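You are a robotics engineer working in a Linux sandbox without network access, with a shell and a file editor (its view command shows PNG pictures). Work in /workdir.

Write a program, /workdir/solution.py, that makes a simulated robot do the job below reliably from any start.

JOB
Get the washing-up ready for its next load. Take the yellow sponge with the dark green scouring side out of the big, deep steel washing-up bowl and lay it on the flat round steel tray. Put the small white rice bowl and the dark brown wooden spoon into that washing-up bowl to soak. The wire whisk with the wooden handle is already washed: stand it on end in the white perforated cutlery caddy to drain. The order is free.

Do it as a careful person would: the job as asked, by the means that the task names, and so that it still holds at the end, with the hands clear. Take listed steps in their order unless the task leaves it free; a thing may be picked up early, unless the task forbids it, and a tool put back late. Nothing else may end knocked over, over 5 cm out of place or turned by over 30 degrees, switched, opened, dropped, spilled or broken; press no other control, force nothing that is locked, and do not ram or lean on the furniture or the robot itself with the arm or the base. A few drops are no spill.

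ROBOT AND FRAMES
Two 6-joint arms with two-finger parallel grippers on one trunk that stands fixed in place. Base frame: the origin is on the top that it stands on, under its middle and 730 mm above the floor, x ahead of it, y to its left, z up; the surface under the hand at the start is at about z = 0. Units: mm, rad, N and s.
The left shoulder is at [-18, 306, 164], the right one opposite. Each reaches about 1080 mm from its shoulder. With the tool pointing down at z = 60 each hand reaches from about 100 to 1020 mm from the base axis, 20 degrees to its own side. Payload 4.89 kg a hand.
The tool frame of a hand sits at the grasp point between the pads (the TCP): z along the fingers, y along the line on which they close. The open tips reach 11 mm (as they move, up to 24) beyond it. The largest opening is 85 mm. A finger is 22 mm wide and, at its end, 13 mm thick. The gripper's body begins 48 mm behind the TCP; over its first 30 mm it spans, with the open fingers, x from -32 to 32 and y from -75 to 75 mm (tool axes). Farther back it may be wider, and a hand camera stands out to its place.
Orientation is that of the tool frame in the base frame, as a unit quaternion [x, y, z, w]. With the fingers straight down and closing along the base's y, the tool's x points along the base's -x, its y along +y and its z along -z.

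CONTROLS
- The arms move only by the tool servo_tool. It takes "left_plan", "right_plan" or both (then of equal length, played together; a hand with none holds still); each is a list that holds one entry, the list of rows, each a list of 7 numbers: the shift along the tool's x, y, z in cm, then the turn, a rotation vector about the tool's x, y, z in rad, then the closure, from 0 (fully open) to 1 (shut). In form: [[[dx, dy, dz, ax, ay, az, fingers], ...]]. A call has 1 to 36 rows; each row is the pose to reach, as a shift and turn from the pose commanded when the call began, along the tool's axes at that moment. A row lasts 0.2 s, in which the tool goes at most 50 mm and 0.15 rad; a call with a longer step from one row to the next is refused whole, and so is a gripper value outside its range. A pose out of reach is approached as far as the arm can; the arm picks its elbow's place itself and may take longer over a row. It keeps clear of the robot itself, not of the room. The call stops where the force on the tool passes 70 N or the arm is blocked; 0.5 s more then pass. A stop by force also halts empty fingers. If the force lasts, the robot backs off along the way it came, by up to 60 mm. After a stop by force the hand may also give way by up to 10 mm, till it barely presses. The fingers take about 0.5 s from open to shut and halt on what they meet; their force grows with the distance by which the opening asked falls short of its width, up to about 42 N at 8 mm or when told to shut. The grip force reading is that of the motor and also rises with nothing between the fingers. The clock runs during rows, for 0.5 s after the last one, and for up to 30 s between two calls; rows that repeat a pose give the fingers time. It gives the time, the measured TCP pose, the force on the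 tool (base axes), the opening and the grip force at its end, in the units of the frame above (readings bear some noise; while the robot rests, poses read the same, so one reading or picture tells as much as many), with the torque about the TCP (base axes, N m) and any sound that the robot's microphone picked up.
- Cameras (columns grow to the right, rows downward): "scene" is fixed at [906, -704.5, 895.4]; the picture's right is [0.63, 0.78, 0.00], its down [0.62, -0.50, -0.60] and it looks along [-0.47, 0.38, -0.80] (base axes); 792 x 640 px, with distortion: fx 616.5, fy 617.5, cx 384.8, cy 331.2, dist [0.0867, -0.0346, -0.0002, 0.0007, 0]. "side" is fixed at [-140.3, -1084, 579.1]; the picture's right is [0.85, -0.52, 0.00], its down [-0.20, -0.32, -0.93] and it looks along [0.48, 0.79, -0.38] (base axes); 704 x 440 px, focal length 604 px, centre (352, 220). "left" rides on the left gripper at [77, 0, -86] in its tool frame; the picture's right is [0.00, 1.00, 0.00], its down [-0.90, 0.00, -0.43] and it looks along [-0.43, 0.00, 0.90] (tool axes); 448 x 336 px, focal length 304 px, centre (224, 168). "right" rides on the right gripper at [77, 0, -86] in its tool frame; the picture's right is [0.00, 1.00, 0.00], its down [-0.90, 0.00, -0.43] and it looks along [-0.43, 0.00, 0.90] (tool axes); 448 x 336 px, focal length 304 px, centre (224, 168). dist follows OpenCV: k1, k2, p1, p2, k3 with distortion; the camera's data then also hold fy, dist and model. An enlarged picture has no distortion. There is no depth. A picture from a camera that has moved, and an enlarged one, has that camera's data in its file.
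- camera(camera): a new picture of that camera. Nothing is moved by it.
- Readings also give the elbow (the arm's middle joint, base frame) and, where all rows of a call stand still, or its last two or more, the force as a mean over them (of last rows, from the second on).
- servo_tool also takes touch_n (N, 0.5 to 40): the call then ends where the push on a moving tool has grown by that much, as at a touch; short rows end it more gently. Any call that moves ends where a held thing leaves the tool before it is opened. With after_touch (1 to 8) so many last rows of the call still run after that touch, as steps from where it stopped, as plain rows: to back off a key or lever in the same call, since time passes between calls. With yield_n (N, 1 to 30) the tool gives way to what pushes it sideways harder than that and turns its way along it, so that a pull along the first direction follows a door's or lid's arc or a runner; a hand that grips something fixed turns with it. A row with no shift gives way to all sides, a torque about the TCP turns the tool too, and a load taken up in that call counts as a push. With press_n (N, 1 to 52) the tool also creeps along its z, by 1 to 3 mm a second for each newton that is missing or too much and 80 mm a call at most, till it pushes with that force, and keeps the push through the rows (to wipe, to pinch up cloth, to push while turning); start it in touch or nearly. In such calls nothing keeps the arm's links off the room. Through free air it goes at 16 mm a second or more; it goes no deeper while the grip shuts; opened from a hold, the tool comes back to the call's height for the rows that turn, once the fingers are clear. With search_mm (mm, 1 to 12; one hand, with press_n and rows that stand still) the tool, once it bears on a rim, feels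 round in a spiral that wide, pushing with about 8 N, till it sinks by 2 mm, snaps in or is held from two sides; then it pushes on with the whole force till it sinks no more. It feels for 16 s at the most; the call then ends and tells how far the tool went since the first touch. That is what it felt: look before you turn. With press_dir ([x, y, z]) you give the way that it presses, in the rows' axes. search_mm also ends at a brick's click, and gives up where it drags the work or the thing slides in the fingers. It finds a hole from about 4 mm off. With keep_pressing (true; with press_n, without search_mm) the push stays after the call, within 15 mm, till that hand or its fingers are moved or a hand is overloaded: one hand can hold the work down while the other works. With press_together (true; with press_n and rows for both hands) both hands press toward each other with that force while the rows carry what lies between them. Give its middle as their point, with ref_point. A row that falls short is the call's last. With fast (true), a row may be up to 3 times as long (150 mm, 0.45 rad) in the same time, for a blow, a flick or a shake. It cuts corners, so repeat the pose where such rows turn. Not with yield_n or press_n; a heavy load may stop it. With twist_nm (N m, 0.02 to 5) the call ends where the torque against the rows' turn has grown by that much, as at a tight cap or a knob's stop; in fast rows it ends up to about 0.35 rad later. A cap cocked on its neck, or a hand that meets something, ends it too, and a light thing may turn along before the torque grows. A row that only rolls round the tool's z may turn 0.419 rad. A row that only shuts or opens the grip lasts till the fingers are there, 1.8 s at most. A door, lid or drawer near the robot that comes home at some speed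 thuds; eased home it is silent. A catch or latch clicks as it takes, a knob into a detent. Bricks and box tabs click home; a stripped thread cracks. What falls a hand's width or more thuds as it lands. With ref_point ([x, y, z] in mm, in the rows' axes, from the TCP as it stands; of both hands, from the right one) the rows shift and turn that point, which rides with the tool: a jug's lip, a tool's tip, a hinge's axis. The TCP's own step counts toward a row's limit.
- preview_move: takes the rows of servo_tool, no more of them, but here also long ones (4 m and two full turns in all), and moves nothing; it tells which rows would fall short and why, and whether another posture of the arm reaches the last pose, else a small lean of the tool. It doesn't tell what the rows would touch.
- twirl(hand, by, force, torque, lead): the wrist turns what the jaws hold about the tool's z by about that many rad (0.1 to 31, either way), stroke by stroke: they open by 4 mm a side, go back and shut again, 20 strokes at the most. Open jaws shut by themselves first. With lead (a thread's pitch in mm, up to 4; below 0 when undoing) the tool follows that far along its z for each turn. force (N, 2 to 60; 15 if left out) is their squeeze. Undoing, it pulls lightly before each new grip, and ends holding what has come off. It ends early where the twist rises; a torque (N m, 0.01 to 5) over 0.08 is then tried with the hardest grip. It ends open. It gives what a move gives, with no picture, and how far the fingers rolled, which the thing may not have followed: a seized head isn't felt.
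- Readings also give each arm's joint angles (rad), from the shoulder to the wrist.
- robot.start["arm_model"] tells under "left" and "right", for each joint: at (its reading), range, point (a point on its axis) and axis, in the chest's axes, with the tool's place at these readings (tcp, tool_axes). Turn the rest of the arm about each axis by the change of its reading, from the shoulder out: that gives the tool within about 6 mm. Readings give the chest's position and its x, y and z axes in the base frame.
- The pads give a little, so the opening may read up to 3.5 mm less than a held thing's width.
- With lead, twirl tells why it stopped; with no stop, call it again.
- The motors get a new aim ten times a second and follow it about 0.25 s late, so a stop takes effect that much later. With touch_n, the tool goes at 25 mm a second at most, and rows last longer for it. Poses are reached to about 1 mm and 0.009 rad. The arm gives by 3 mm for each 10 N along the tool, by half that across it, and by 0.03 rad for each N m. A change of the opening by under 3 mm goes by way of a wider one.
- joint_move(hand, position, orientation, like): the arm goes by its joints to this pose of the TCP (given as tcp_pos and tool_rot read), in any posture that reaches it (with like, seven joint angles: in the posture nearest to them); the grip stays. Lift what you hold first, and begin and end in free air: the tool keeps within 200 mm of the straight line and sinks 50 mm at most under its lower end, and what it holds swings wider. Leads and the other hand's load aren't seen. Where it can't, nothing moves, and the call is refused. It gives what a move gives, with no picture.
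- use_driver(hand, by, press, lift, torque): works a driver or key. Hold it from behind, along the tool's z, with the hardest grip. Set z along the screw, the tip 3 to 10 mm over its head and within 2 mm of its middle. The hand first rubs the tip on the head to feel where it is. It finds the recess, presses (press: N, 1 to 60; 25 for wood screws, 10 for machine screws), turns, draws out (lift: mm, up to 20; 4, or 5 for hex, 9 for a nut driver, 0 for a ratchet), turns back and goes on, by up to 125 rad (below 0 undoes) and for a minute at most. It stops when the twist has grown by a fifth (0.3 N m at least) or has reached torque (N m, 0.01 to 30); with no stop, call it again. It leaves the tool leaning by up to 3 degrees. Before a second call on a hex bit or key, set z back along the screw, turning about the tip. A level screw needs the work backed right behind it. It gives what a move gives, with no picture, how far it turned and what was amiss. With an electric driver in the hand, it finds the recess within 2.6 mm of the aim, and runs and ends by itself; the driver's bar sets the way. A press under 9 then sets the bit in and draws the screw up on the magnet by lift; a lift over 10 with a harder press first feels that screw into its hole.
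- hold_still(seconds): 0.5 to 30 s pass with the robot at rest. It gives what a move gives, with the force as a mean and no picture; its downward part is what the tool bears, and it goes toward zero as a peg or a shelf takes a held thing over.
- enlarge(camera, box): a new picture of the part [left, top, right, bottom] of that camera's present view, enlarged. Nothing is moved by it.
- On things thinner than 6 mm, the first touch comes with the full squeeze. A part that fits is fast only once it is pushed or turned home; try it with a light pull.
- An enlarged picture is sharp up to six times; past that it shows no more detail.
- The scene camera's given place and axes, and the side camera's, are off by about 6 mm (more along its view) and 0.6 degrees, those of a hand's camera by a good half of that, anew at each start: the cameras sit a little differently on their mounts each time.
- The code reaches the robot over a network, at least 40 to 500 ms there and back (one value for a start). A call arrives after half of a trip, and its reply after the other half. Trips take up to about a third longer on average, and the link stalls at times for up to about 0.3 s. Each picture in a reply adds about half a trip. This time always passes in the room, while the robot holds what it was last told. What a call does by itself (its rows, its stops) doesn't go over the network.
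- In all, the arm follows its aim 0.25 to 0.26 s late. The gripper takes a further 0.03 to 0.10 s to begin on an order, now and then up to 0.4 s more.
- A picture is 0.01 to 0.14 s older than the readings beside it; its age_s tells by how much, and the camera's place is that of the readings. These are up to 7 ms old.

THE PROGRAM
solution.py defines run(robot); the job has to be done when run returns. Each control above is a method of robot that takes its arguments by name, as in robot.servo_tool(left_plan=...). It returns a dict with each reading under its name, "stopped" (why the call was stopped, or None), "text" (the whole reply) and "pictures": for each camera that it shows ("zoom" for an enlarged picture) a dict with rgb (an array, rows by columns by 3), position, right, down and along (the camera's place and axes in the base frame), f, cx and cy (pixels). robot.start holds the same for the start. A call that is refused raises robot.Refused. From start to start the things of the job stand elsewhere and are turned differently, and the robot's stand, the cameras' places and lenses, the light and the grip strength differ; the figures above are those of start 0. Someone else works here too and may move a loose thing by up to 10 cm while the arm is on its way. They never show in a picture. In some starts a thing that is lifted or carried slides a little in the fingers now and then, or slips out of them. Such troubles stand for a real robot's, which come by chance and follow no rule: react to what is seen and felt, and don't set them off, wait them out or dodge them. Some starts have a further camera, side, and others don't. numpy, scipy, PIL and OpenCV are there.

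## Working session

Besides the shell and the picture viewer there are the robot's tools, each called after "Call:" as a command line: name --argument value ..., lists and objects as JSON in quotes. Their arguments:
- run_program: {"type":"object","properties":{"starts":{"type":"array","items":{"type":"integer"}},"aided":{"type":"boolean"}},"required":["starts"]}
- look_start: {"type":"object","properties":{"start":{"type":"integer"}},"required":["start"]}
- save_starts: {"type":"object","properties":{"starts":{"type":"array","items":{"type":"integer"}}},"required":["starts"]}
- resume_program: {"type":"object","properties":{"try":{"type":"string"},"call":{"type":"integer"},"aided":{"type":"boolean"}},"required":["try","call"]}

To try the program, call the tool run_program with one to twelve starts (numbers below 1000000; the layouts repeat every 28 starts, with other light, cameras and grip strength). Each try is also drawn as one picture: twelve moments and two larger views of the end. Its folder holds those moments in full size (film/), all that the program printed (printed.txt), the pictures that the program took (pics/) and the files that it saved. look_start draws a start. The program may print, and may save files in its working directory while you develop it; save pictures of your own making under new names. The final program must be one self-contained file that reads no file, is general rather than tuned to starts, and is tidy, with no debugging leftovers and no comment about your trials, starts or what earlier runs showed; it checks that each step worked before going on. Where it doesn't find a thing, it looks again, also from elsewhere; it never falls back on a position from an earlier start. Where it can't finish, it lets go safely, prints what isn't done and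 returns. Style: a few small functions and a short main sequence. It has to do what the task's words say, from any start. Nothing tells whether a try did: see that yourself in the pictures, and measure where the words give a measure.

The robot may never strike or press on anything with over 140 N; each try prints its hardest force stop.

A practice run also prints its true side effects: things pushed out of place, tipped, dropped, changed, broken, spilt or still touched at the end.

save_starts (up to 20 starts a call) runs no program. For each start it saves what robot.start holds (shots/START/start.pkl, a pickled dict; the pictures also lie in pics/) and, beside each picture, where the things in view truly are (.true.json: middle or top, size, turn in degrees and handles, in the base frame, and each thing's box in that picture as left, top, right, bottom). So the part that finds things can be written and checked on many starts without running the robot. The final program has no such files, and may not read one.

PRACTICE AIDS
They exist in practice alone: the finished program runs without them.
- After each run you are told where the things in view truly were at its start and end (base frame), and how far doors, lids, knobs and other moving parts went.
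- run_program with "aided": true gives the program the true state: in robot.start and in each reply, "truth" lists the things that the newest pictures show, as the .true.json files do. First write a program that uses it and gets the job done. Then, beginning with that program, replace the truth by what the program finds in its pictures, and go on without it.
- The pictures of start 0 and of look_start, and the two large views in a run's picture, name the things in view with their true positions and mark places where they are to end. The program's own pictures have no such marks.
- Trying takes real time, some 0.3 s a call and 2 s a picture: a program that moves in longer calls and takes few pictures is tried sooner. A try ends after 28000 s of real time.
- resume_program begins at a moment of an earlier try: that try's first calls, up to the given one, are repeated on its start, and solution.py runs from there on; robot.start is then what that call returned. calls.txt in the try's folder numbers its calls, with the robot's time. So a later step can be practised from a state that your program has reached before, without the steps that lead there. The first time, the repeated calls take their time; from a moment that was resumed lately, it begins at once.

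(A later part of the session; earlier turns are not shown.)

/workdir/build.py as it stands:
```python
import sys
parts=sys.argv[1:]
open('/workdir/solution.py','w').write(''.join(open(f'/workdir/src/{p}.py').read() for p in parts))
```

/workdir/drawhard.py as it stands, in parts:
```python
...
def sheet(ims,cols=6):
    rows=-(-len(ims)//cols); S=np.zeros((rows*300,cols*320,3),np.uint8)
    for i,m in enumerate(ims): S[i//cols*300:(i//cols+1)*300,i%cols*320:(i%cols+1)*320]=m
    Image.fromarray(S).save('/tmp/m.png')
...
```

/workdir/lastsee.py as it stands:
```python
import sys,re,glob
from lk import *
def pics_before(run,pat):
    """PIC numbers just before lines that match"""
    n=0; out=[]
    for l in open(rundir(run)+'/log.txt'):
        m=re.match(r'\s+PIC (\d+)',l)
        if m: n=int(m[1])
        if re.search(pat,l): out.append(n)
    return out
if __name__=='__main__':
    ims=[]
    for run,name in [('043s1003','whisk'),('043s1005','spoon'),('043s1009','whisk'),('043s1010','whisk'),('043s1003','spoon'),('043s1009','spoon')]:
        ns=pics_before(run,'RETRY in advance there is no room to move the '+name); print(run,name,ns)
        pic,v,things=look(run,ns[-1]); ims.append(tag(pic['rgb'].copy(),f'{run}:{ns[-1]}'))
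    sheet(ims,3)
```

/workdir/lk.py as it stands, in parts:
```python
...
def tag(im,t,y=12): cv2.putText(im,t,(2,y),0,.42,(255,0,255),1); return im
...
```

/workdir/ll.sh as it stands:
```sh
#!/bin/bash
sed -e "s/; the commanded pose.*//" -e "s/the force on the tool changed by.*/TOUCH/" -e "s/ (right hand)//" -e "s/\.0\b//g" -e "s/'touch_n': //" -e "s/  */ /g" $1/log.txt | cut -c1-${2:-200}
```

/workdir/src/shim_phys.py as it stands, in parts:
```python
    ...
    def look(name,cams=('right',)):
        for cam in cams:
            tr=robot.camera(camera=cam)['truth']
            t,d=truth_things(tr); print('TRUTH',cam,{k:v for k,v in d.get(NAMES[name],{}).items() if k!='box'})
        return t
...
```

```bash
cd /workdir && cp old/solution_v10.py solution.py
f() { ./ll.sh runs/047_start$1 200 | awk -v T=$2 '/PLAN|DROP|RETRY in advance|make_room/{print substr($0,1,120)} $1=="see" && $2==T {k=$4 $5; split($4,a,/[\[,]/); split($5,b,/,/); if($3>=1 && (a[2]-x)^2+(b[1]-y)^2>40){print; x=a[2]; y=b[1]}}'; }; f 1010 tray | tail -32; echo; f 1011 whisk | tail -22; echo; ./ll.sh runs/047_start1009 170 | grep -B4 "RETRY in take\|RETRY in put the arm" | grep -B4 "did not"
```

```text
 PLAN plan_carry whisk 43 ([15, 0, 108], 24, 'skew', 0, 0, 'tilt', 45, [362, -330, 111]) 0.4s
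** DROP whisk 0.47 [369.6, -168, 249.3]
!! RETRY in advance test drop
 PLAN plan_drag whisk inf None 10.2s
 PLAN plan_carry whisk inf None 0.1s
!! RETRY in advance there is no room to move the whisk
 PLAN plan_drag spoon 293 ([22, 0, 10], 22, 'skew', 0, 12, 'tilt', 0, [468, -124, 25]) 39.2s
 PLAN plan_carry spoon 372 ([22, 0, 71], 28, 'skew', 0, 20, 'tilt', 12, [524, -391, 119]) 1.8s
** DROP spoon 0.24 [511.4, -224.2, 205.9]
!! RETRY in advance test drop
 see tray 1.1 [534, -82, 0] yaw 0
!! RETRY in advance the spoon is nowhere to be seen
 PLAN plan_drag whisk inf None 4.7s
 PLAN plan_carry whisk inf None 0.1s
== make_room whisk
 PLAN plan_drag whisk inf None 5.2s
 PLAN plan_carry whisk inf None 0.1s
== make_room whisk
!! RETRY in make_room there is no room to move the whisk
!! RETRY in advance there is no room to move the whisk
 PLAN plan_drag spoon 98 ([22, 0, 64], 21, 'skew', 0, 1, 'tilt', 0, [465, -128, 52]) 22.7s
 PLAN plan_carry spoon 343 ([22, 0, 95], 28, 'skew', 0, 2, 'tilt', 0, [544, -423, 123]) 1.3s
 PLAN plan_drag whisk inf None 5.2s
 PLAN plan_carry whisk inf None 0.1s
== make_room whisk
!! RETRY in make_room there is no room to move the whisk
!! RETRY in advance there is no room to move the whisk
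 PLAN plan_drag whisk inf None 5.3s
 PLAN plan_carry whisk inf None 0.1s
== make_room whisk
!! RETRY in make_room there is no room to move the whisk
!! RETRY in advance there is no room to move the whisk

 PLAN plan_drag whisk inf None 4.9s
 PLAN plan_carry whisk inf None 0.1s
== make_room whisk
 see whisk 1.1 [503, -415, 8] yaw 72
!! RETRY in advance the spoon is nowhere to be seen
 see whisk 1 [495, -410, 8] yaw 79
 see whisk 1.4 [496, -418, 8] yaw 77
 PLAN plan_drag whisk inf None 5.4s
 PLAN plan_carry whisk inf None 0.1s
== make_room whisk
!! RETRY in make_room there is no room to move the whisk
!! RETRY in advance there is no room to move the whisk
 see whisk 1.1 [489, -420, 8] yaw 79
 see whisk 1.6 [497, -409, 8] yaw 77
 see whisk 1.5 [512, -394, 8] yaw -110
!! RETRY in advance the spoon is nowhere to be seen
 see whisk 2 [503, -386, 8] yaw -105
 PLAN plan_drag whisk inf None 5.0s
 PLAN plan_carry whisk inf None 0.1s
== make_room whisk
!! RETRY in make_room there is no room to move the whisk
!! RETRY in advance there is no room to move the whisk

 348.5 3 [192.7, -217.5, 61.4] F [-2.7, -1.8, 8.5] gap 5.9 41.9 
 351.1 10 [189.5, -218.1, 224.7] F [4.9, 3.2, -6.5] gap 12.7 42.9 
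== put
 355.4 18 [630.6, -420.9, 213.8] F [-0.9, -0.5, -3.4] gap 3.7 38.8 
!! RETRY in put the arm did not arrive
```

```bash
cd /workdir && export OMP_NUM_THREADS=1 OPENBLAS_NUM_THREADS=1; ./ll.sh runs/047_start1010 170 | awk '/plan_drag spoon 293/{p=1} p&&!/see|PIC|locate/{print} /DROP spoon 0.24/{exit}' | cut -c1-125 | head -40; ./ll.sh runs/047_start1011 170 | grep "PLAN\|DROP" | tail -14 | head -7; python3 - <<'E'
from lastsee import *
a=pics_before('047s1010','plan_drag spoon 293')[0]; b=pics_before('047s1010','plan_carry spoon 372')[0]
c=pics_before('047s1011','plan_drag whisk inf')[-1]; d=pics_before('047s1007','plan_drag whisk inf')[-1]; e=pics_before('047s1010','plan_drag whisk inf')[-1]
ims=[tag(look(r,n)[0]['rgb'].copy(),f'{r}:{n}') for r,n in (('047s1010',a),('047s1010',a+2),('047s1010',b),('047s1010',e),('047s1011',c),('047s1007',d))]
sheet(ims,3)
E
```

```text
 PLAN plan_drag spoon 293 ([22, 0, 10], 22, 'skew', 0, 12, 'tilt', 0, [468, -124, 25]) 39.2s
 PLAN plan_carry spoon 372 ([22, 0, 71], 28, 'skew', 0, 20, 'tilt', 12, [524, -391, 119]) 1.8s
== take spoon
 606.2 29 [493, -161.3, 193.4] F [-0.1, -0.3, 0.7] gap 28.2 0.1 
 611.6 23 {4} [492.3, -161, 81.2] F [0.2, -0.3, 0.3] gap 28.2 0 
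== confirm spoon
 615.2 10 {4} [491, -162.4, 34.1] F [-0.2, 0.2, 0.7] gap 28.2 0 
 617.3 19 {3} [490.6, -161.8, 29.2] F [-0.8, -0.5, 0.5] gap 28.2 0.1 stopped in row 6: TOUCH
 618.5 2 [490.8, -161.8, 30.5] F [0.8, -1, 1.1] gap 28.2 0 
 620.1 3 [490.8, -161.8, 30.5] F [0.4, 0.2, 1.1] gap 9.5 42.4 
== confirm spoon
 623.5 10 [491.7, -161.6, 205.3] F [0.7, 0.1, -0.6] gap 9.5 41.9 
 625.1 4 [511.4, -224.2, 205.9] F [0.1, -0.4, -0.3] gap 9.5 41.9 
** DROP spoon 0.24 [511.4, -224.2, 205.9]
 PLAN plan_drag whisk 14 ([16, 0, 64], 29, 'skew', 0, 1, 'tilt', 0, [399, -92, 25]) 8.5s
 PLAN plan_carry whisk 77 ([14, 0, 110], 24, 'skew', 0, 28, 'tilt', 52, [311, -473, 113]) 0.3s
** DROP whisk 0.28 [456.2, -217.2, 244.1]
 PLAN plan_drag whisk inf None 9.7s
 PLAN plan_carry whisk 385 ([14, 0, 18], 34, 'skew', 0, 370, 'tilt', 45, [305, -460, 163]) 0.2s
** DROP whisk 0.29 [438.1, -323.2, 256.3]
 PLAN plan_drag whisk 588 ([16, 0, 182], 31, 'skew', 0, 194, 'tilt', 36, [429, -174, 24]) 11.5s
```

View /tmp/m.png

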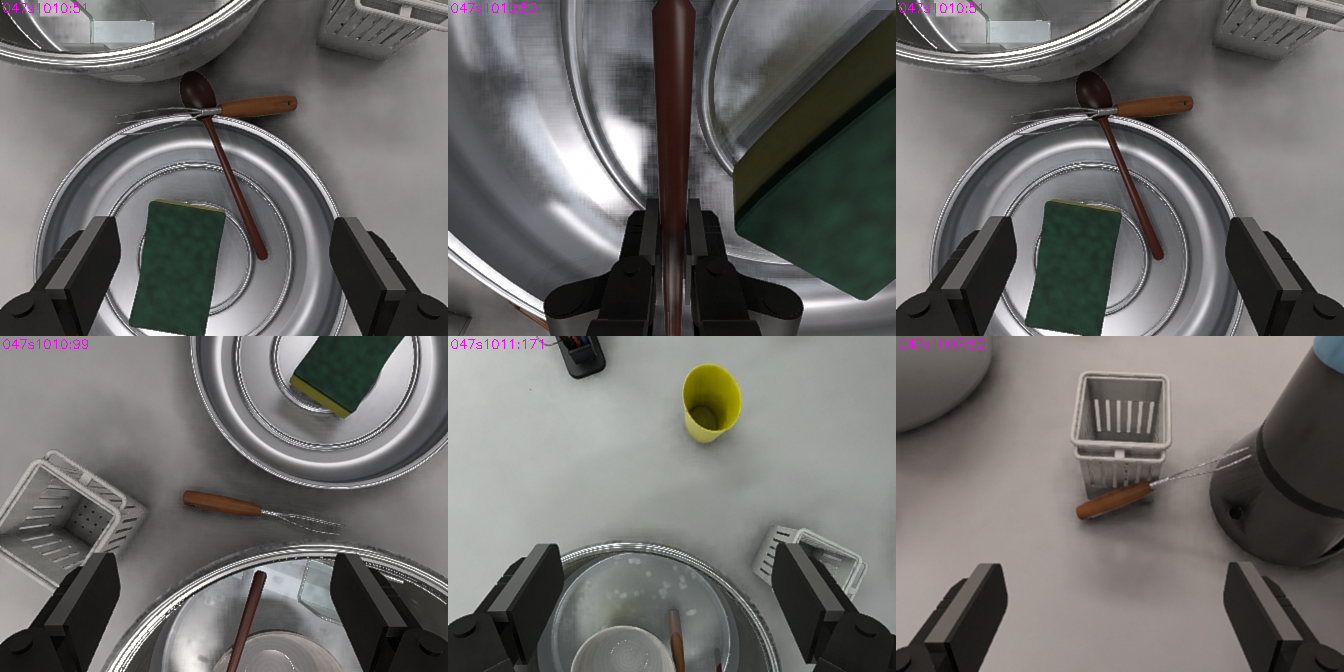

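```bash
cd /workdir && cat mk.sh && wc -l src/*.py && ls old runs | tail -40
```

```text
#!/bin/sh
cd /workdir; python3 build.py a_geom b_arm c_plan d_see d2_col e_hand f_job "$@"; python3 -m py_compile solution.py
  139 src/a_geom.py
  179 src/b_arm.py
  236 src/c_plan.py
  165 src/d2_col.py
  119 src/d_see.py
   54 src/e_hand.py
   17 src/exp.py
   37 src/exp_prev.py
  273 src/f_job.py
   11 src/shim_drop.py
   11 src/shim_drop2.py
   28 src/shim_flat.py
   38 src/shim_log.py
   11 src/shim_nudge.py
   16 src/shim_pan.py
   50 src/shim_phys.py
   35 src/shim_press.py
   17 src/shim_skew.py
   12 src/shim_swing.py
   53 src/shim_truth.py
   22 src/shim_watch.py
    3 src/shim_whisk.py
 1526 total
042_start1014
042_start1015
042_start1016
042_start1017
042_start1018
042_start1019
042_start1020
042_start1021
042_start1022
042_start1023
043_start1000
043_start1001
043_start1002
043_start1003
043_start1004
043_start1005
043_start1006
043_start1007
043_start1008
043_start1009
043_start1010
043_start1018
044_start1005
044_start1006
044_start1007
045_start1007
046_start1001
046_start1003
046_start1006
046_start1009
047_start1001
047_start1003
047_start1005
047_start1006
047_start1007
047_start1009
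047_start1010
047_start1011
047_start1012
047_start1013
```

```bash
cd /workdir && cat src/f_job.py
```

```text
# ---------------------------------------------------------------- looking round

LEFT_OUT_OF_THE_WAY = frame((330, 560, 480), -X, -Z)
# Points of the table to look at, and from how far, that together show all that the right arm can work on.
LOOKOUTS = [(600, -450, 600), (440, -620, 560), (290, -380, 540), (90, -170, 500), (320, -110, 520), (470, 100, 580),
            (620, -130, 560)]
VIEW_DISTANCE = {'basin': 450, 'tray': 410, 'caddy': 370, 'bowl': 360, 'sponge': 320, 'spoon': 320, 'whisk': 330}


def viewpoint(things, start, target, distance, name):
    """A tool pose from which the camera looks down at the target past the arm, and at the named thing past the rest."""
    room = Room(things)
    points = placed(things[name], balls_of(name)[:, :3]) if name in HALF_THICKNESS else np.array([target])
    options = list(product(range(0, 360, 20), (0, -12, 12, -25, 25)))
    eyes = np.array([shift(*target) @ turn(Z, yaw) @ turn(X, 180 + tilt) @ shift(z=-distance) for yaw, tilt in options])
    tools, depths = eyes @ np.linalg.inv(CAMERA), np.linspace(60, distance + target[2] - 215, 5)
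    cone = np.column_stack([placed(CAMERA, np.outer(depths, Z)), depths / depths[-1] * 55])
    costs = room.cost([tools], 85) + np.minimum(room.cost([tools], 85, cone), 80) + np.abs(options)[:, 1]
    costs += 150 * Room(things, name).hides(points, eyes[:, None, :3, 3]).mean(axis=1)
    costs += 3 * np.nan_to_num(np.abs(joints_of(tools) - joints_of(start)).sum(axis=1))
    if costs.min() == np.inf:
        raise Retry('no place to look from')
    return tools[np.argmin(costs)]


class Observer:
    """Keeps track of where the things are, with the right hand's camera."""

    def __init__(self, robot, hand):
        self.robot, self.hand = robot, hand
        self.things, self.done, self.area = {}, set(), None
        self.mount_votes = mount_scores(robot.start['pictures']['right'])

    def snap(self):
        picture = self.robot.camera(camera='right')['pictures']['right']
        if self.hand.opening == 85:
            self.mount_votes += mount_scores(picture)
        return picture

    def snap_of(self, target, distance, name=None):
        goal, self.hand.opening = viewpoint(self.things, self.hand.pose, target, distance, name), 85
        self.hand.follow(Room(self.things).route(self.hand.pose, goal, 85))
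        return self.snap()

    def view_of(self, picture):
        return View(picture, MOUNT_ERRORS[self.mount_votes.argmax()], self.hand.read('finger_gap'))

    def recognise(self, views, names):
        """Note where these things show, and return which do. What lies far from the job's area is not part of it."""
        found = {}
        for name in names:
            sightings = [(pose, sureness) for pose, sureness in (find(view, name, self.things) for view in views)
                         if sureness >= 1 and not (self.area and self.area.clutter_height(centre_of(name, pose)) > 135)]
            if sightings:
                found[name] = self.things[name] = surest(sightings)[0]
        return found

    def survey(self):
        pictures = []
        for x, y, distance in LOOKOUTS:
            with suppress(Retry):
                pictures.append(self.snap_of((x, y, 0), distance))
        views = [self.view_of(picture) for picture in pictures]
        self.recognise(views, [*RIMS, 'cup'])
        self.area = Room(self.things) if len(self.things) > 4 else None
        self.recognise(views, WAYS_TO_LIE)

    def lookouts_for(self, name, spacing=200):
        """Where it should be and where it belongs, the former from the sides, then all the rest, nearest first."""
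        known = [other for other in (name, DESTINATION.get(name)) if other in self.things]
        spots = [(centre_of(other, self.things[other]), VIEW_DISTANCE[name], other) for other in known]
        spots += [(centre + aside, *rest) for centre, *rest in spots[:1] for aside in circle(60, 3)]
        grid = np.array(list(product(range(-100, 800, spacing), range(-750, 150, spacing), [0.0])))
        grid[:, :2] += np.random.uniform(0, spacing, 2)
        grid = grid[self.area.clutter_height(grid) < 135] if self.area else grid
        nearest_first = sorted(grid, key=lambda point: length(point - spots[0][0]) if spots else 0)
        return spots + [(point, 450, None) for point in nearest_first]

    def locate(self, name):
        """Look at a thing afresh, and for it if it is not where it should be."""
        names = [other for other in VIEW_DISTANCE if other not in self.done]
        for lookout in self.lookouts_for(name):
            with suppress(Retry):
                if name in self.recognise([self.view_of(self.snap_of(*lookout))], names):
                    return
        raise Stuck(f'the {name} is nowhere to be seen')

    def confirm(self, name):
        """From where the hand is, check that the thing lies as it did; from a steep view, note more exactly how."""
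        view, before = self.view_of(self.snap()), self.things[name]
        points = coloured_part(name)[:, :3] if name in WAYS_TO_LIE else circle(66, 40, 60)
        pose, sureness = find(view, name, self.things)
        if sureness < 1:
            hidden = Room(self.things, name).hides(placed(before, points), view.eye).any()
            moved = not hidden and view.share_shown(before, np.vstack([points - 9 * Y, points + 9 * Y])) > 0.3
        else:
            apart = length(placed(pose, points)[:, None] - placed(before, points))
            moved, end_for_end = apart.min(axis=1).max() > 15, apart.diagonal().max() > 25
            if moved or (unit(view.eye - centre_of(name, pose))[2] > 0.6 and not end_for_end):
                self.things[name] = pose
        if moved:
            raise Retry(f'the {name} has moved')

    def check_off(self, name):
        """Look whether a thing is where it belongs."""
        self.locate(name)
        pose, vessel = self.things[name], self.things[DESTINATION[name]]
        spread = length((placed(pose, balls_of(name)[:, :3]) - vessel[:3, 3])[:, :2]).max()
        if {'whisk': stands(pose), 'sponge': spread < 110 and lies_flat(pose)}.get(name, spread < 150):
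            self.done.add(name)
        return name in self.done


# ---------------------------------------------------------------- the steps of the job

# The cost of a grasp from which it is worth sliding the thing to a better place first, and of a slide that is no use.
AWKWARD, HOPELESS = 45, 400


class Worker:
    """Moves the things with the right hand."""

    def __init__(self, hand, observer):
        self.hand, self.observer, self.things = hand, observer, observer.things
        self.held, self.grasp, self.taken_at = None, None, None
        self.tried, self.drags, self.unmoved = [], Counter(), list(INNER_WALLS)

    def rise(self):
        self.hand.go(raised(self.hand.pose, load_of(self.held, self.grasp) if self.held else NO_LOAD))

    def hover_over(self, tool):
        load = load_of(self.held, self.grasp) if self.held else NO_LOAD
        self.hand.follow(Room(self.things, self.held).route(self.hand.pose, raised(tool, load), self.grasp.gap, load))

    def lower_to(self, tool):
        if stopped := self.hand.feel(tool):
            raise Retry(stopped)

    def reach_round(self, name, grasp):
        """Bring the open fingers down on both sides of a thing; beside a thin one they feel for the table."""
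        self.grasp, self.hand.opening = grasp, grasp.gap
        tool = tool_for(grasp, self.things[name])
        self.tried.append(tool)
        self.hover_over(tool)
        self.lower_to(shift(z=55) @ tool)
        self.observer.confirm(name)
        tool = tool_for(grasp, self.things[name])
        self.lower_to(shift(z=9) @ tool)
        self.hand.feel(shift(z=-14 if name in HALF_THICKNESS else 0) @ tool, 3, 1.2)
        if name in HALF_THICKNESS:
            self.hand.go(shift(z=0.6 + tip_reach(grasp.squeeze) - tip_reach(grasp.gap)) @ self.hand.pose)

    def grip(self, name):
        self.hand.set_opening(self.grasp.squeeze)
        if not self.hand.holds_something():
            raise Retry(f'the fingers missed the {name}')

    def take(self, name, grasp):
        self.reach_round(name, grasp)
        self.grip(name)
        if name in HALF_THICKNESS:
            self.observer.confirm(name)
        self.held, self.taken_at = name, self.hand.pose
        self.rise()

    def set_down(self, tool):
        """Lower the held thing till it bears on something."""
        if not self.hand.feel(shift(z=12) @ tool):
            self.hand.feel(shift(z=-90 if self.held == 'spoon' else -14) @ tool, 2, 1.5)

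    def put(self, place):
        self.hover_over(place)
        self.tried.append(place)
        self.lower_to(shift(z=90 if self.held == 'spoon' else 35) @ place)
        self.set_down(place)
        self.let_go()

    def let_go(self):
        name, self.held = self.held, None
        pose = self.hand.pose @ np.linalg.inv(self.grasp.pose)
        fallen_flat = frame((*pose[:2, 3], 2 * FLOOR), Z, pose[:3, 2] * (1, 1, 0))
        self.things[name] = {'spoon': fallen_flat, 'whisk': self.things[DESTINATION[name]]}.get(name, pose)
        self.hand.set_opening(max(self.grasp.gap, 75 * (name == 'sponge')))
        self.hand.go(withdrawn(name, self.hand.pose), 10)
        self.rise()

    def drag(self, name, grasp, end):
        self.drags[name] += 1
        self.reach_round(name, grasp)
        if grasp.squeeze < grasp.gap:
            self.grip(name)
            self.hand.feel(shift(z=2) @ self.hand.pose)
        self.hand.feel(shift(z=(self.hand.pose - end)[2, 3]) @ end, 6)
        self.things[name] = shift(z=(end - self.hand.pose)[2, 3]) @ self.hand.pose @ np.linalg.inv(grasp.pose)
        self.recover()

    def make_room(self, name):
        """Push a vessel a little away from a thing that cannot be got at; each only once, to keep it near its place."""
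        for vessel in self.unmoved:
            self.observer.locate(vessel)
        vessel, (start, end, clear) = plan_nudge(name, self.things, self.unmoved)
        self.grasp, self.hand.opening = Grasp(np.eye(4), 0, 0), 0
        self.hover_over(start)
        self.lower_to(start)
        self.unmoved.remove(vessel)
        self.hand.feel(end, 35, 2)
        self.hand.go(self.hand.pose @ np.linalg.inv(end) @ clear)
        self.rise()
        self.observer.locate(vessel)

    def put_back(self):
        """Take what the hand still holds back to where it was; note where it was let go or lost."""
        self.hand.set_opening(self.grasp.squeeze)
        if self.hand.holds_something():
            with suppress(Retry):
                self.rise()
                self.hover_over(self.taken_at)
        if self.hand.holds_something():
            self.set_down(shift(z=(self.taken_at - self.hand.pose)[2, 3]) @ self.hand.pose)
        self.things[self.held] = shift(*(self.hand.pose - self.taken_at)[:2, 3]) @ self.things[self.held]
        self.held = None

    def recover(self):
        """Empty the hand, open it and lift it clear."""
        if self.held:
            self.put_back()
        if self.grasp and self.hand.opening < self.grasp.gap:
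            self.hand.set_opening(self.grasp.gap)
        self.rise()

    def advance(self, name, last_resort):
        """One go at a thing: carry it to its place, or first slide it clear if it is awkward to take."""
        self.observer.locate(DESTINATION[name])
        if self.observer.check_off(name):
            return
        cost = awkwardness(Room(self.things, name), name, self.things[name], self.tried)
        if name in HALF_THICKNESS and cost > AWKWARD + 4 * self.drags[name] ** 2:
            plan = plan_drag(name, self.things, self.tried)
            if plan.cost < min(cost, HOPELESS):
                return self.drag(name, plan.grasp, plan.end)
        plan = plan_carry(name, self.things, self.tried)
        if plan is NO_PLAN and last_resort:
            return self.make_room(name)
        if plan is NO_PLAN:
            raise Stuck(f'there is no room to move the {name}')
        self.take(name, plan.grasp)
        self.put(plan.end)
        self.observer.check_off(name)


def run(robot):
    hand, attempts = Hand(robot, 'right'), Counter()
    observer = Observer(robot, hand)
    worker = Worker(hand, observer)
    with suppress(Retry):
        Hand(robot, 'left').go(LEFT_OUT_OF_THE_WAY, 40)
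    observer.survey()
    while todo := [name for name in DESTINATION if name not in observer.done and attempts[name] < 16]:
        name = min(todo, key=lambda name: attempts[name] // 4)
        try:
            worker.advance(name, last_resort=attempts[name] >= 4)
        except Retry as trouble:
            print(f'{name}: {trouble}')
            with suppress(Retry):
                worker.recover()
            attempts[name] += 3 * isinstance(trouble, Stuck)
        attempts[name] += 1
    with suppress(Retry):
        hand.go(shift(z=100) @ hand.pose)
    left_over = [name for name in DESTINATION if name not in observer.done]
    print('Not done: ' + ', '.join(left_over) if left_over else 'All done.')
```

```bash
cd /workdir && cat src/a_geom.py src/b_arm.py
```

```text
"""Get the washing-up ready: sponge onto the tray, spoon and rice bowl into the basin, whisk into the caddy.

The right hand does the work. It finds each thing in its pictures, chooses a grasp and a resting place that keep
the arm clear of everything else, and looks again afterwards. Units are mm, rad and N; poses are 4 x 4 matrices.
"""
from collections import Counter, namedtuple
from contextlib import suppress
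from functools import cache, cached_property
from itertools import product

import cv2
import numpy as np
from scipy.fft import fft2, ifft2
from scipy.optimize import approx_fprime, least_squares
from scipy.spatial.transform import Rotation

X, Y, Z = np.eye(3)
DESTINATION = {'sponge': 'tray', 'spoon': 'basin', 'bowl': 'basin', 'whisk': 'caddy'}
BYSTANDERS = ('jug', 'cup')


class Retry(Exception):
    """A step did not go as planned; the things have to be looked at again."""


class Stuck(Retry):
    """A thing does not show or cannot be got at; that may change once the others have been moved."""


# ---------------------------------------------------------------- geometry

def frame(origin, x=X, z=Z):
    """The pose at origin with this z axis and its x axis as near to x as can be."""
    z = unit(z)
    y = unit(np.cross(z, x))
    pose = np.eye(4)
    pose[:3] = np.column_stack([np.cross(y, z), y, z, origin])
    return pose


def shift(x=0.0, y=0.0, z=0.0):
    pose = np.eye(4)
    pose[:3, 3] = x, y, z
    return pose


def turn(axis, degrees):
    pose = np.eye(4)
    pose[:3, :3] = cv2.Rodrigues(axis * np.radians(degrees))[0]
    return pose


def length(v):
    return np.sqrt(dot(v, v))


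def unit(v):
    return v / (length(v)[..., None] + 1e-12)


def dot(a, b):
    return np.einsum('...i,...i', a, b)


def placed(pose, points):
    """Points given in a pose's axes (or in those of many poses), in the base frame."""
    return points @ np.swapaxes(pose[..., :3, :3], -1, -2) + pose[..., None, :3, 3]


def segment_distance(points, a, b):
    along = np.clip(dot(points - a, b - a) / dot(b - a, b - a), 0, 1)
    return length(points - a - along[..., None] * (b - a))


def circle(radius, count, z=0.0):
    angle = np.linspace(0, 2 * np.pi, count, endpoint=False)
    return np.column_stack([radius * np.cos(angle), radius * np.sin(angle), np.full(count, z)])


# ---------------------------------------------------------------- the shapes of the things

# Each shape is a profile of (radius, z) swept round the z axis, or round a core of half these sizes in x and y.
# Vessels stand on their z = 0 and leave out their floors. The fitting may be anywhere on the basin's wall; the
# caddy's ledge makes room for its hook, the jug's for its handle. The spoon and the whisk run along z from the end
# of the handle, with x up; the standing whisk may lean any way. The sponge runs along x and is green toward -y.
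PROFILES = {
    'basin': [(129, 3), (152, 139), (167, 139), (167, 130), (156, 128), (131, 3)],
    'fitting': [(110, 20), (110, 72), (126, 72)],
    'tray': [(122, 12), (142, 41), (149, 41), (135, 12)],
    'caddy': [(3, 3), (4, 107), (18, 107), (10, 103), (7, 3)],
    'bowl': [(30, 0), (33, 9), (50, 24), (62, 44), (68, 61), (63, 61), (46, 27)],
    'jug': [(45, 0), (62, 40), (100, 50), (100, 146), (0, 146)],
    'cup': [(38, 0), (48, 114), (0, 114)],
    'spoon': [(5, 0), (4, 150), (13, 168), (13, 186), (4, 200)],
    'whisk': [(7, 0), (9, 45), (7, 85), (3, 86), (3, 104), (10, 140), (9, 178)],
    'standing whisk': [(30, 107), (60, 165), (40, 182), (0, 184)],
    'sponge': [(-4, -36), (12, -36), (12, 36), (-4, 36)],
}
CORES = {'caddy': (30, 30), 'sponge': (46, 4)}
BORDER = 250


@cache
def distance_table(name):
    drawing = np.ones((3 * BORDER, 3 * BORDER), np.uint8)
    cv2.polylines(drawing, [np.array(PROFILES[name], np.int32) + BORDER], False, 0)
    return cv2.distanceTransform(drawing, cv2.DIST_L2, cv2.DIST_MASK_PRECISE)


def radius_round(points, core):
    out = np.abs(points) - core
    return length(np.maximum(out, 0)) + np.minimum(np.maximum(out[..., 0], out[..., 1]), 0)


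def distance_to(name, pose, points):
    """How far points are from the surface of a thing."""
    local = (points - pose[:3, 3]) @ pose[:3, :3]
    radius = radius_round(local[..., :2], CORES.get(name, 0))
    row, column = (np.clip(value + BORDER + 0.5, 0, 3 * BORDER - 1).astype(int) for value in (local[..., 2], radius))
    return distance_table(name)[row, column]


def stands(whisk):
    return abs(whisk[2, 2]) > 0.7


def lies_flat(sponge):
    return abs(sponge[2, 1]) > 0.7


@cache
def balls_of(name):
    """Balls (x, y, z, radius) that cover a thing that can be carried."""
    radius, z = np.transpose(PROFILES[name])
    if name == 'bowl':
        return np.array([(*point, 4) for r, h in zip(radius[1:5], z[1:5]) for point in circle(r - 3, 20, h - 3)])
    if name == 'sponge':
        return np.array([(x, 0, h, 15) for x, h in product(range(-44, 45, 22), (-22, 0, 22))])
    return np.array([(0, 0, h, np.interp(h, z, radius)) for h in np.linspace(5, z[-1] - 7, 22)])


# ---------------------------------------------------------------- the right arm and the room it needs

SHOULDER = np.array([60.0, -420.0, 164.0])
UPPER_ARM, FOREARM, SIDEWAYS, WRIST, HAND = 425.0, 392.0, 134.0, 100.0, 242.0
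JOINT_LOW = np.array([-2.0, -0.85, 0.35, -1.05, 0.45, -2.95])
JOINT_HIGH = np.array([2.4, 1.85, 2.78, 4.6, 2.7, 2.95])
MAST = [(0 * Z, 35 * Z, 56), (95 * (Z - X), 95 * Z + 55 * X, 40), (100 * Z, 1000 * Z - 210 * X, 24)]
COMPASS = circle(1, 16)
NO_LOAD = np.zeros((0, 4))


def headings(angle):
    zero = np.zeros_like(angle)
    return np.stack([np.cos(angle), np.sin(angle), zero], -1), np.stack([-np.sin(angle), np.cos(angle), zero], -1)


def joints_of(poses):
    """The six joint angles for tool poses, elbow up; NaN where a pose is out of reach."""
    x, z = poses[..., :3, 0], poses[..., :3, 2]
    wrist = poses[..., :3, 3] - HAND * z - SHOULDER
    with np.errstate(invalid='ignore'):
        pan = np.arctan2(wrist[..., 1], wrist[..., 0]) - np.arcsin(SIDEWAYS / length(wrist[..., :2]))
        ahead, side = headings(pan)
        link = unit(np.cross(z, side))
        out, up = dot(wrist - WRIST * link, ahead), (wrist - WRIST * link)[..., 2]
        bend = np.arccos((out ** 2 + up ** 2 - UPPER_ARM ** 2 - FOREARM ** 2) / (2 * UPPER_ARM * FOREARM))
        lift = np.arctan2(out, up) - np.arctan2(FOREARM * np.sin(bend), UPPER_ARM + FOREARM * np.cos(bend))
        pitch = lift + bend - np.arctan2(-link[..., 2], dot(link, ahead))
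        roll = np.arctan2(dot(x, np.cross(link, z)), -dot(x, link))
        return np.stack([pan, lift, bend, pitch, np.arccos(dot(z, side)), roll], -1)


def skeleton(joints):
    """For rows of joint angles: the shoulder's axis, the elbow, the forearm's end, the wrist link and the tool."""
    lift, bend, pitch, swing, roll = joints.T[1:, :, None]
    ahead, side = headings(joints[:, 0])
    elbow = SHOULDER + UPPER_ARM * (np.sin(lift) * ahead + np.cos(lift) * Z)
    end = elbow + FOREARM * (np.sin(lift + bend) * ahead + np.cos(lift + bend) * Z)
    link = np.cos(lift + bend - pitch) * ahead - np.sin(lift + bend - pitch) * Z
    z = np.cos(swing) * side + np.sin(swing) * np.cross(side, link)
    x = np.sin(roll) * np.cross(link, z) - np.cos(roll) * link
    tool = np.tile(np.eye(4), (len(joints), 1, 1))
    tool[:, :3] = np.stack([x, np.cross(z, x), z, end + SIDEWAYS * side + WRIST * link + HAND * z], -1)
    return side, elbow, end, link, tool


def own_links(side, elbow):
    """The arm's base, shoulder and upper arm as (end, end, radius)."""
    return [(SHOULDER * (1, 1, 0), SHOULDER, 75), (SHOULDER, SHOULDER + 145 * side, 65),
            (SHOULDER + 138 * side, elbow + 138 * side, 55)]


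def tip_reach(gap):
    """How far the fingertips stand beyond the TCP at this opening."""
    return np.sqrt(57 ** 2 - (gap / 2 - 5) ** 2) - 33


@cache
def hand_balls(gap):
    """Balls (x, y, z, radius) in the tool's axes that cover the hand; the first twelve are the pads."""
    tip = tip_reach(gap)
    pads = [(x, s * (gap / 2 + 6.5), tip - back, 6.5) for s, x, back in product((-1, 1), (-5, 5), (6, 18, 30))]
    knuckles = [(0, s * (gap / 2 + 17), tip - 52, 15) for s in (-1, 1)]
    links = [(x, s * (69 - k), -43 - 9 * k, 8) for s, x, k in product((-1, 1), (-6, 6), range(6))]
    body = [(0, 0, -72, 27), (0, -18, -82, 28), (0, 18, -82, 28), (0, 0, -95, 37), (0, -48, -88, 14), (0, 48, -88, 14),
            (-42, 0, -100, 24), (81, 0, -101, 23), (55, 0, -118, 15)]
    wrist = [(0, 0, -back, 42 if back < 200 else 47) for back in range(122, 273, 25)]
    return np.array(pads + knuckles + links + body + wrist)


def straight(a, b, step=40.0):
    """Poses from a (left out) to b along a line, in steps that a row may take."""
    twist = Rotation.from_matrix(a[:3, :3].T @ b[:3, :3]).as_rotvec()
    count = int(max(length(b[:3, 3] - a[:3, 3]) / step, length(twist) / 0.12)) + 1
    share = np.linspace(0, 1, count + 1)[1:, None]
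    poses = np.tile(np.eye(4), (count, 1, 1))
    poses[:, :3, :3] = a[:3, :3] @ Rotation.from_rotvec(share * twist).as_matrix()
    poses[:, :3, 3] = a[:3, 3] + share * (b[:3, 3] - a[:3, 3])
    return poses


def swung(a, b):
    """Poses from a (left out) to b with the joints turning evenly, in steps that a row may take."""
    ends = joints_of(np.array([a, b]))
    if np.isnan(ends).any():
        return straight(a, b)
    poses = skeleton(np.linspace(*ends, 301))[-1]
    turns = Rotation.from_matrix(np.swapaxes(poses[:-1, :3, :3], 1, 2) @ poses[1:, :3, :3]).magnitude()
    rows = np.cumsum(np.maximum(length(np.diff(poses[:, :3, 3], axis=0)) / 36, turns / 0.11))
    return poses[1:][np.minimum(np.searchsorted(rows, np.linspace(0, rows[-1], int(rows[-1]) + 2)[1:]), 299)]


def tucked(pose):
    """The pose with the same heading of the arm in which the hand hangs close to the shoulder."""
    pan, *_, roll = joints_of(pose)
    return skeleton(np.array([[pan, -0.7, 2.1, 1.4, np.pi / 2, roll]]))[-1][0]


def lowest(poses, load=NO_LOAD):
    """The height of the lowest point of the hand and its load."""
    balls = np.vstack([hand_balls(40), load])
    return (placed(poses, balls[:, :3])[..., 2] - balls[:, 3]).min(axis=-1)


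class Room:
    """What the arm has to keep clear of: the things, save the one that it is handling, and the robot itself."""

    def __init__(self, things, handled=None):
        self.things = {'standing whisk' if name == 'whisk' and stands(pose) else name: pose
                       for name, pose in things.items() if name != handled}
        if 'basin' in self.things and handled != 'sponge':
            self.things['fitting'] = things['basin']
        extents = [COMPASS @ SHOULDER + 100, COMPASS @ Z + 50]
        for name, pose in things.items():
            radius, z = np.transpose(PROFILES[name])
            if name not in BYSTANDERS:
                extents += list(placed(pose, np.outer(z, Z)) @ COMPASS.T + radius[:, None] + max(CORES.get(name, [0])))
        self.extent = np.max(extents, axis=0)
        self.middle = 2 * (self.extent @ COMPASS)[:2] / len(COMPASS)

    def clutter_height(self, points):
        """How high other things may stand: the farther outside the area that the job's things take up, the higher."""
        outside = (points @ COMPASS.T - self.extent).max(axis=-1)
        return np.interp(outside, (40, 100, 180, 260), (0, 130, 150, 300))

    def clearance(self, points):
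        """How far each of these points is from the nearest thing, up to 99."""
        distances = [distance_to(name, pose, points) for name, pose in self.things.items()]
        return np.min([np.full(points.shape[:-1], 99), *distances], axis=0)

    def hides(self, points, eye):
        """For each of these points, whether a thing stands between it and the eye (or each of many eyes)."""
        return self.clearance(np.linspace(points, eye + 0 * points, 70)[4:]).min(axis=0) < 5

    def margins(self, poses, gap, load):
        """For each tool pose, the free distances of the arm and of its load (balls in the tool's axes) from each
        thing, from the table and from the robot; -99 where the pose is out of reach."""
        joints = joints_of(poses.reshape(-1, 4, 4))
        reached = np.all((joints > JOINT_LOW) & (joints < JOINT_HIGH), axis=1)
        side, elbow, end, link, tool = (part[:, None] for part in skeleton(joints[reached]))
        hand, steps = hand_balls(gap), np.linspace(0, 1, 5)[:, None]
        arm = np.concatenate([placed(tool[:, 0], hand[:, :3]), end + (175 * steps - 20) * side,
                              end + SIDEWAYS * side + (80 * steps - 30) * link], axis=1)
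        radii, fore = np.r_[hand[:, 3], np.full(10, 47)], len(hand) - 4
        margins = [(arm[..., 2] - radii - self.clutter_height(arm))[:, 12:],
                   segment_distance(arm[:, :fore], elbow, end) - radii[:fore] - 55,
                   segment_distance(elbow + steps * (end - elbow), *MAST[-1][:2]) - 100]
        margins += [distance_to(name, pose, SHOULDER + 142 * side - 55 * Z * (name == 'caddy')) - 52
                    for name, pose in self.things.items()]
        for points, sizes, respect in ((arm, radii, 22), (placed(tool[:, 0], load[:, :3]), load[:, 3], 0)):
            margins += [distance_to(name, pose, points) - sizes for name, pose in self.things.items()]
            margins += [segment_distance(points, a, b) - sizes - radius - respect
                        for a, b, radius in own_links(side, elbow)]
            margins += [segment_distance(points, a, b) - sizes - radius for a, b, radius in MAST]
        free = np.full((len(joints), len(margins)), -99.0)
        free[reached] = np.column_stack([margin.min(axis=1, initial=99) for margin in margins])
        return free.reshape(*poses.shape[:-2], -1)

    def cost(self, path, gap, load=NO_LOAD, sliding=False):
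        """What it costs to pass things so closely along a path of poses (or of stacks of poses).
        What slides may keep touching what it touches at first."""
        margins = self.margins(np.asarray(path), gap, load)
        free = margins.min(axis=0) + sliding * np.clip(5 - margins[0], 0, 20)
        return np.where(free < 2, np.inf, np.interp(free, (2, 6, 10, 14, 18), (85, 29, 13, 3, 0))).sum(axis=-1)

    def route(self, start, goal, gap, load=NO_LOAD):
        """The lowest clear way between two poses in free air."""
        detours = [], [frame((480, -330, 380), -X, -Z)], [tucked(start), tucked(goal)]
        rises = sorted(product((0, 50, 110, 200), repeat=2), key=sum)
        needed = np.minimum(self.margins(np.array([start, goal]), gap, load).min(axis=0) - 4, 12)
        floor = min(lowest(start, load), lowest(goal, load), 200) - 15
        for detour, (up, down) in product(detours, rises):
            stops = [shift(z=up) @ start, *detour, shift(z=down) @ goal]
            way = np.concatenate([straight(start, stops[0]), *map(swung, stops, stops[1:]), straight(stops[-1], goal)])
            if np.all(self.margins(way, gap, load) >= needed) and lowest(way, load).min() > floor:
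                return way
        raise Retry('no clear way for the arm')
```

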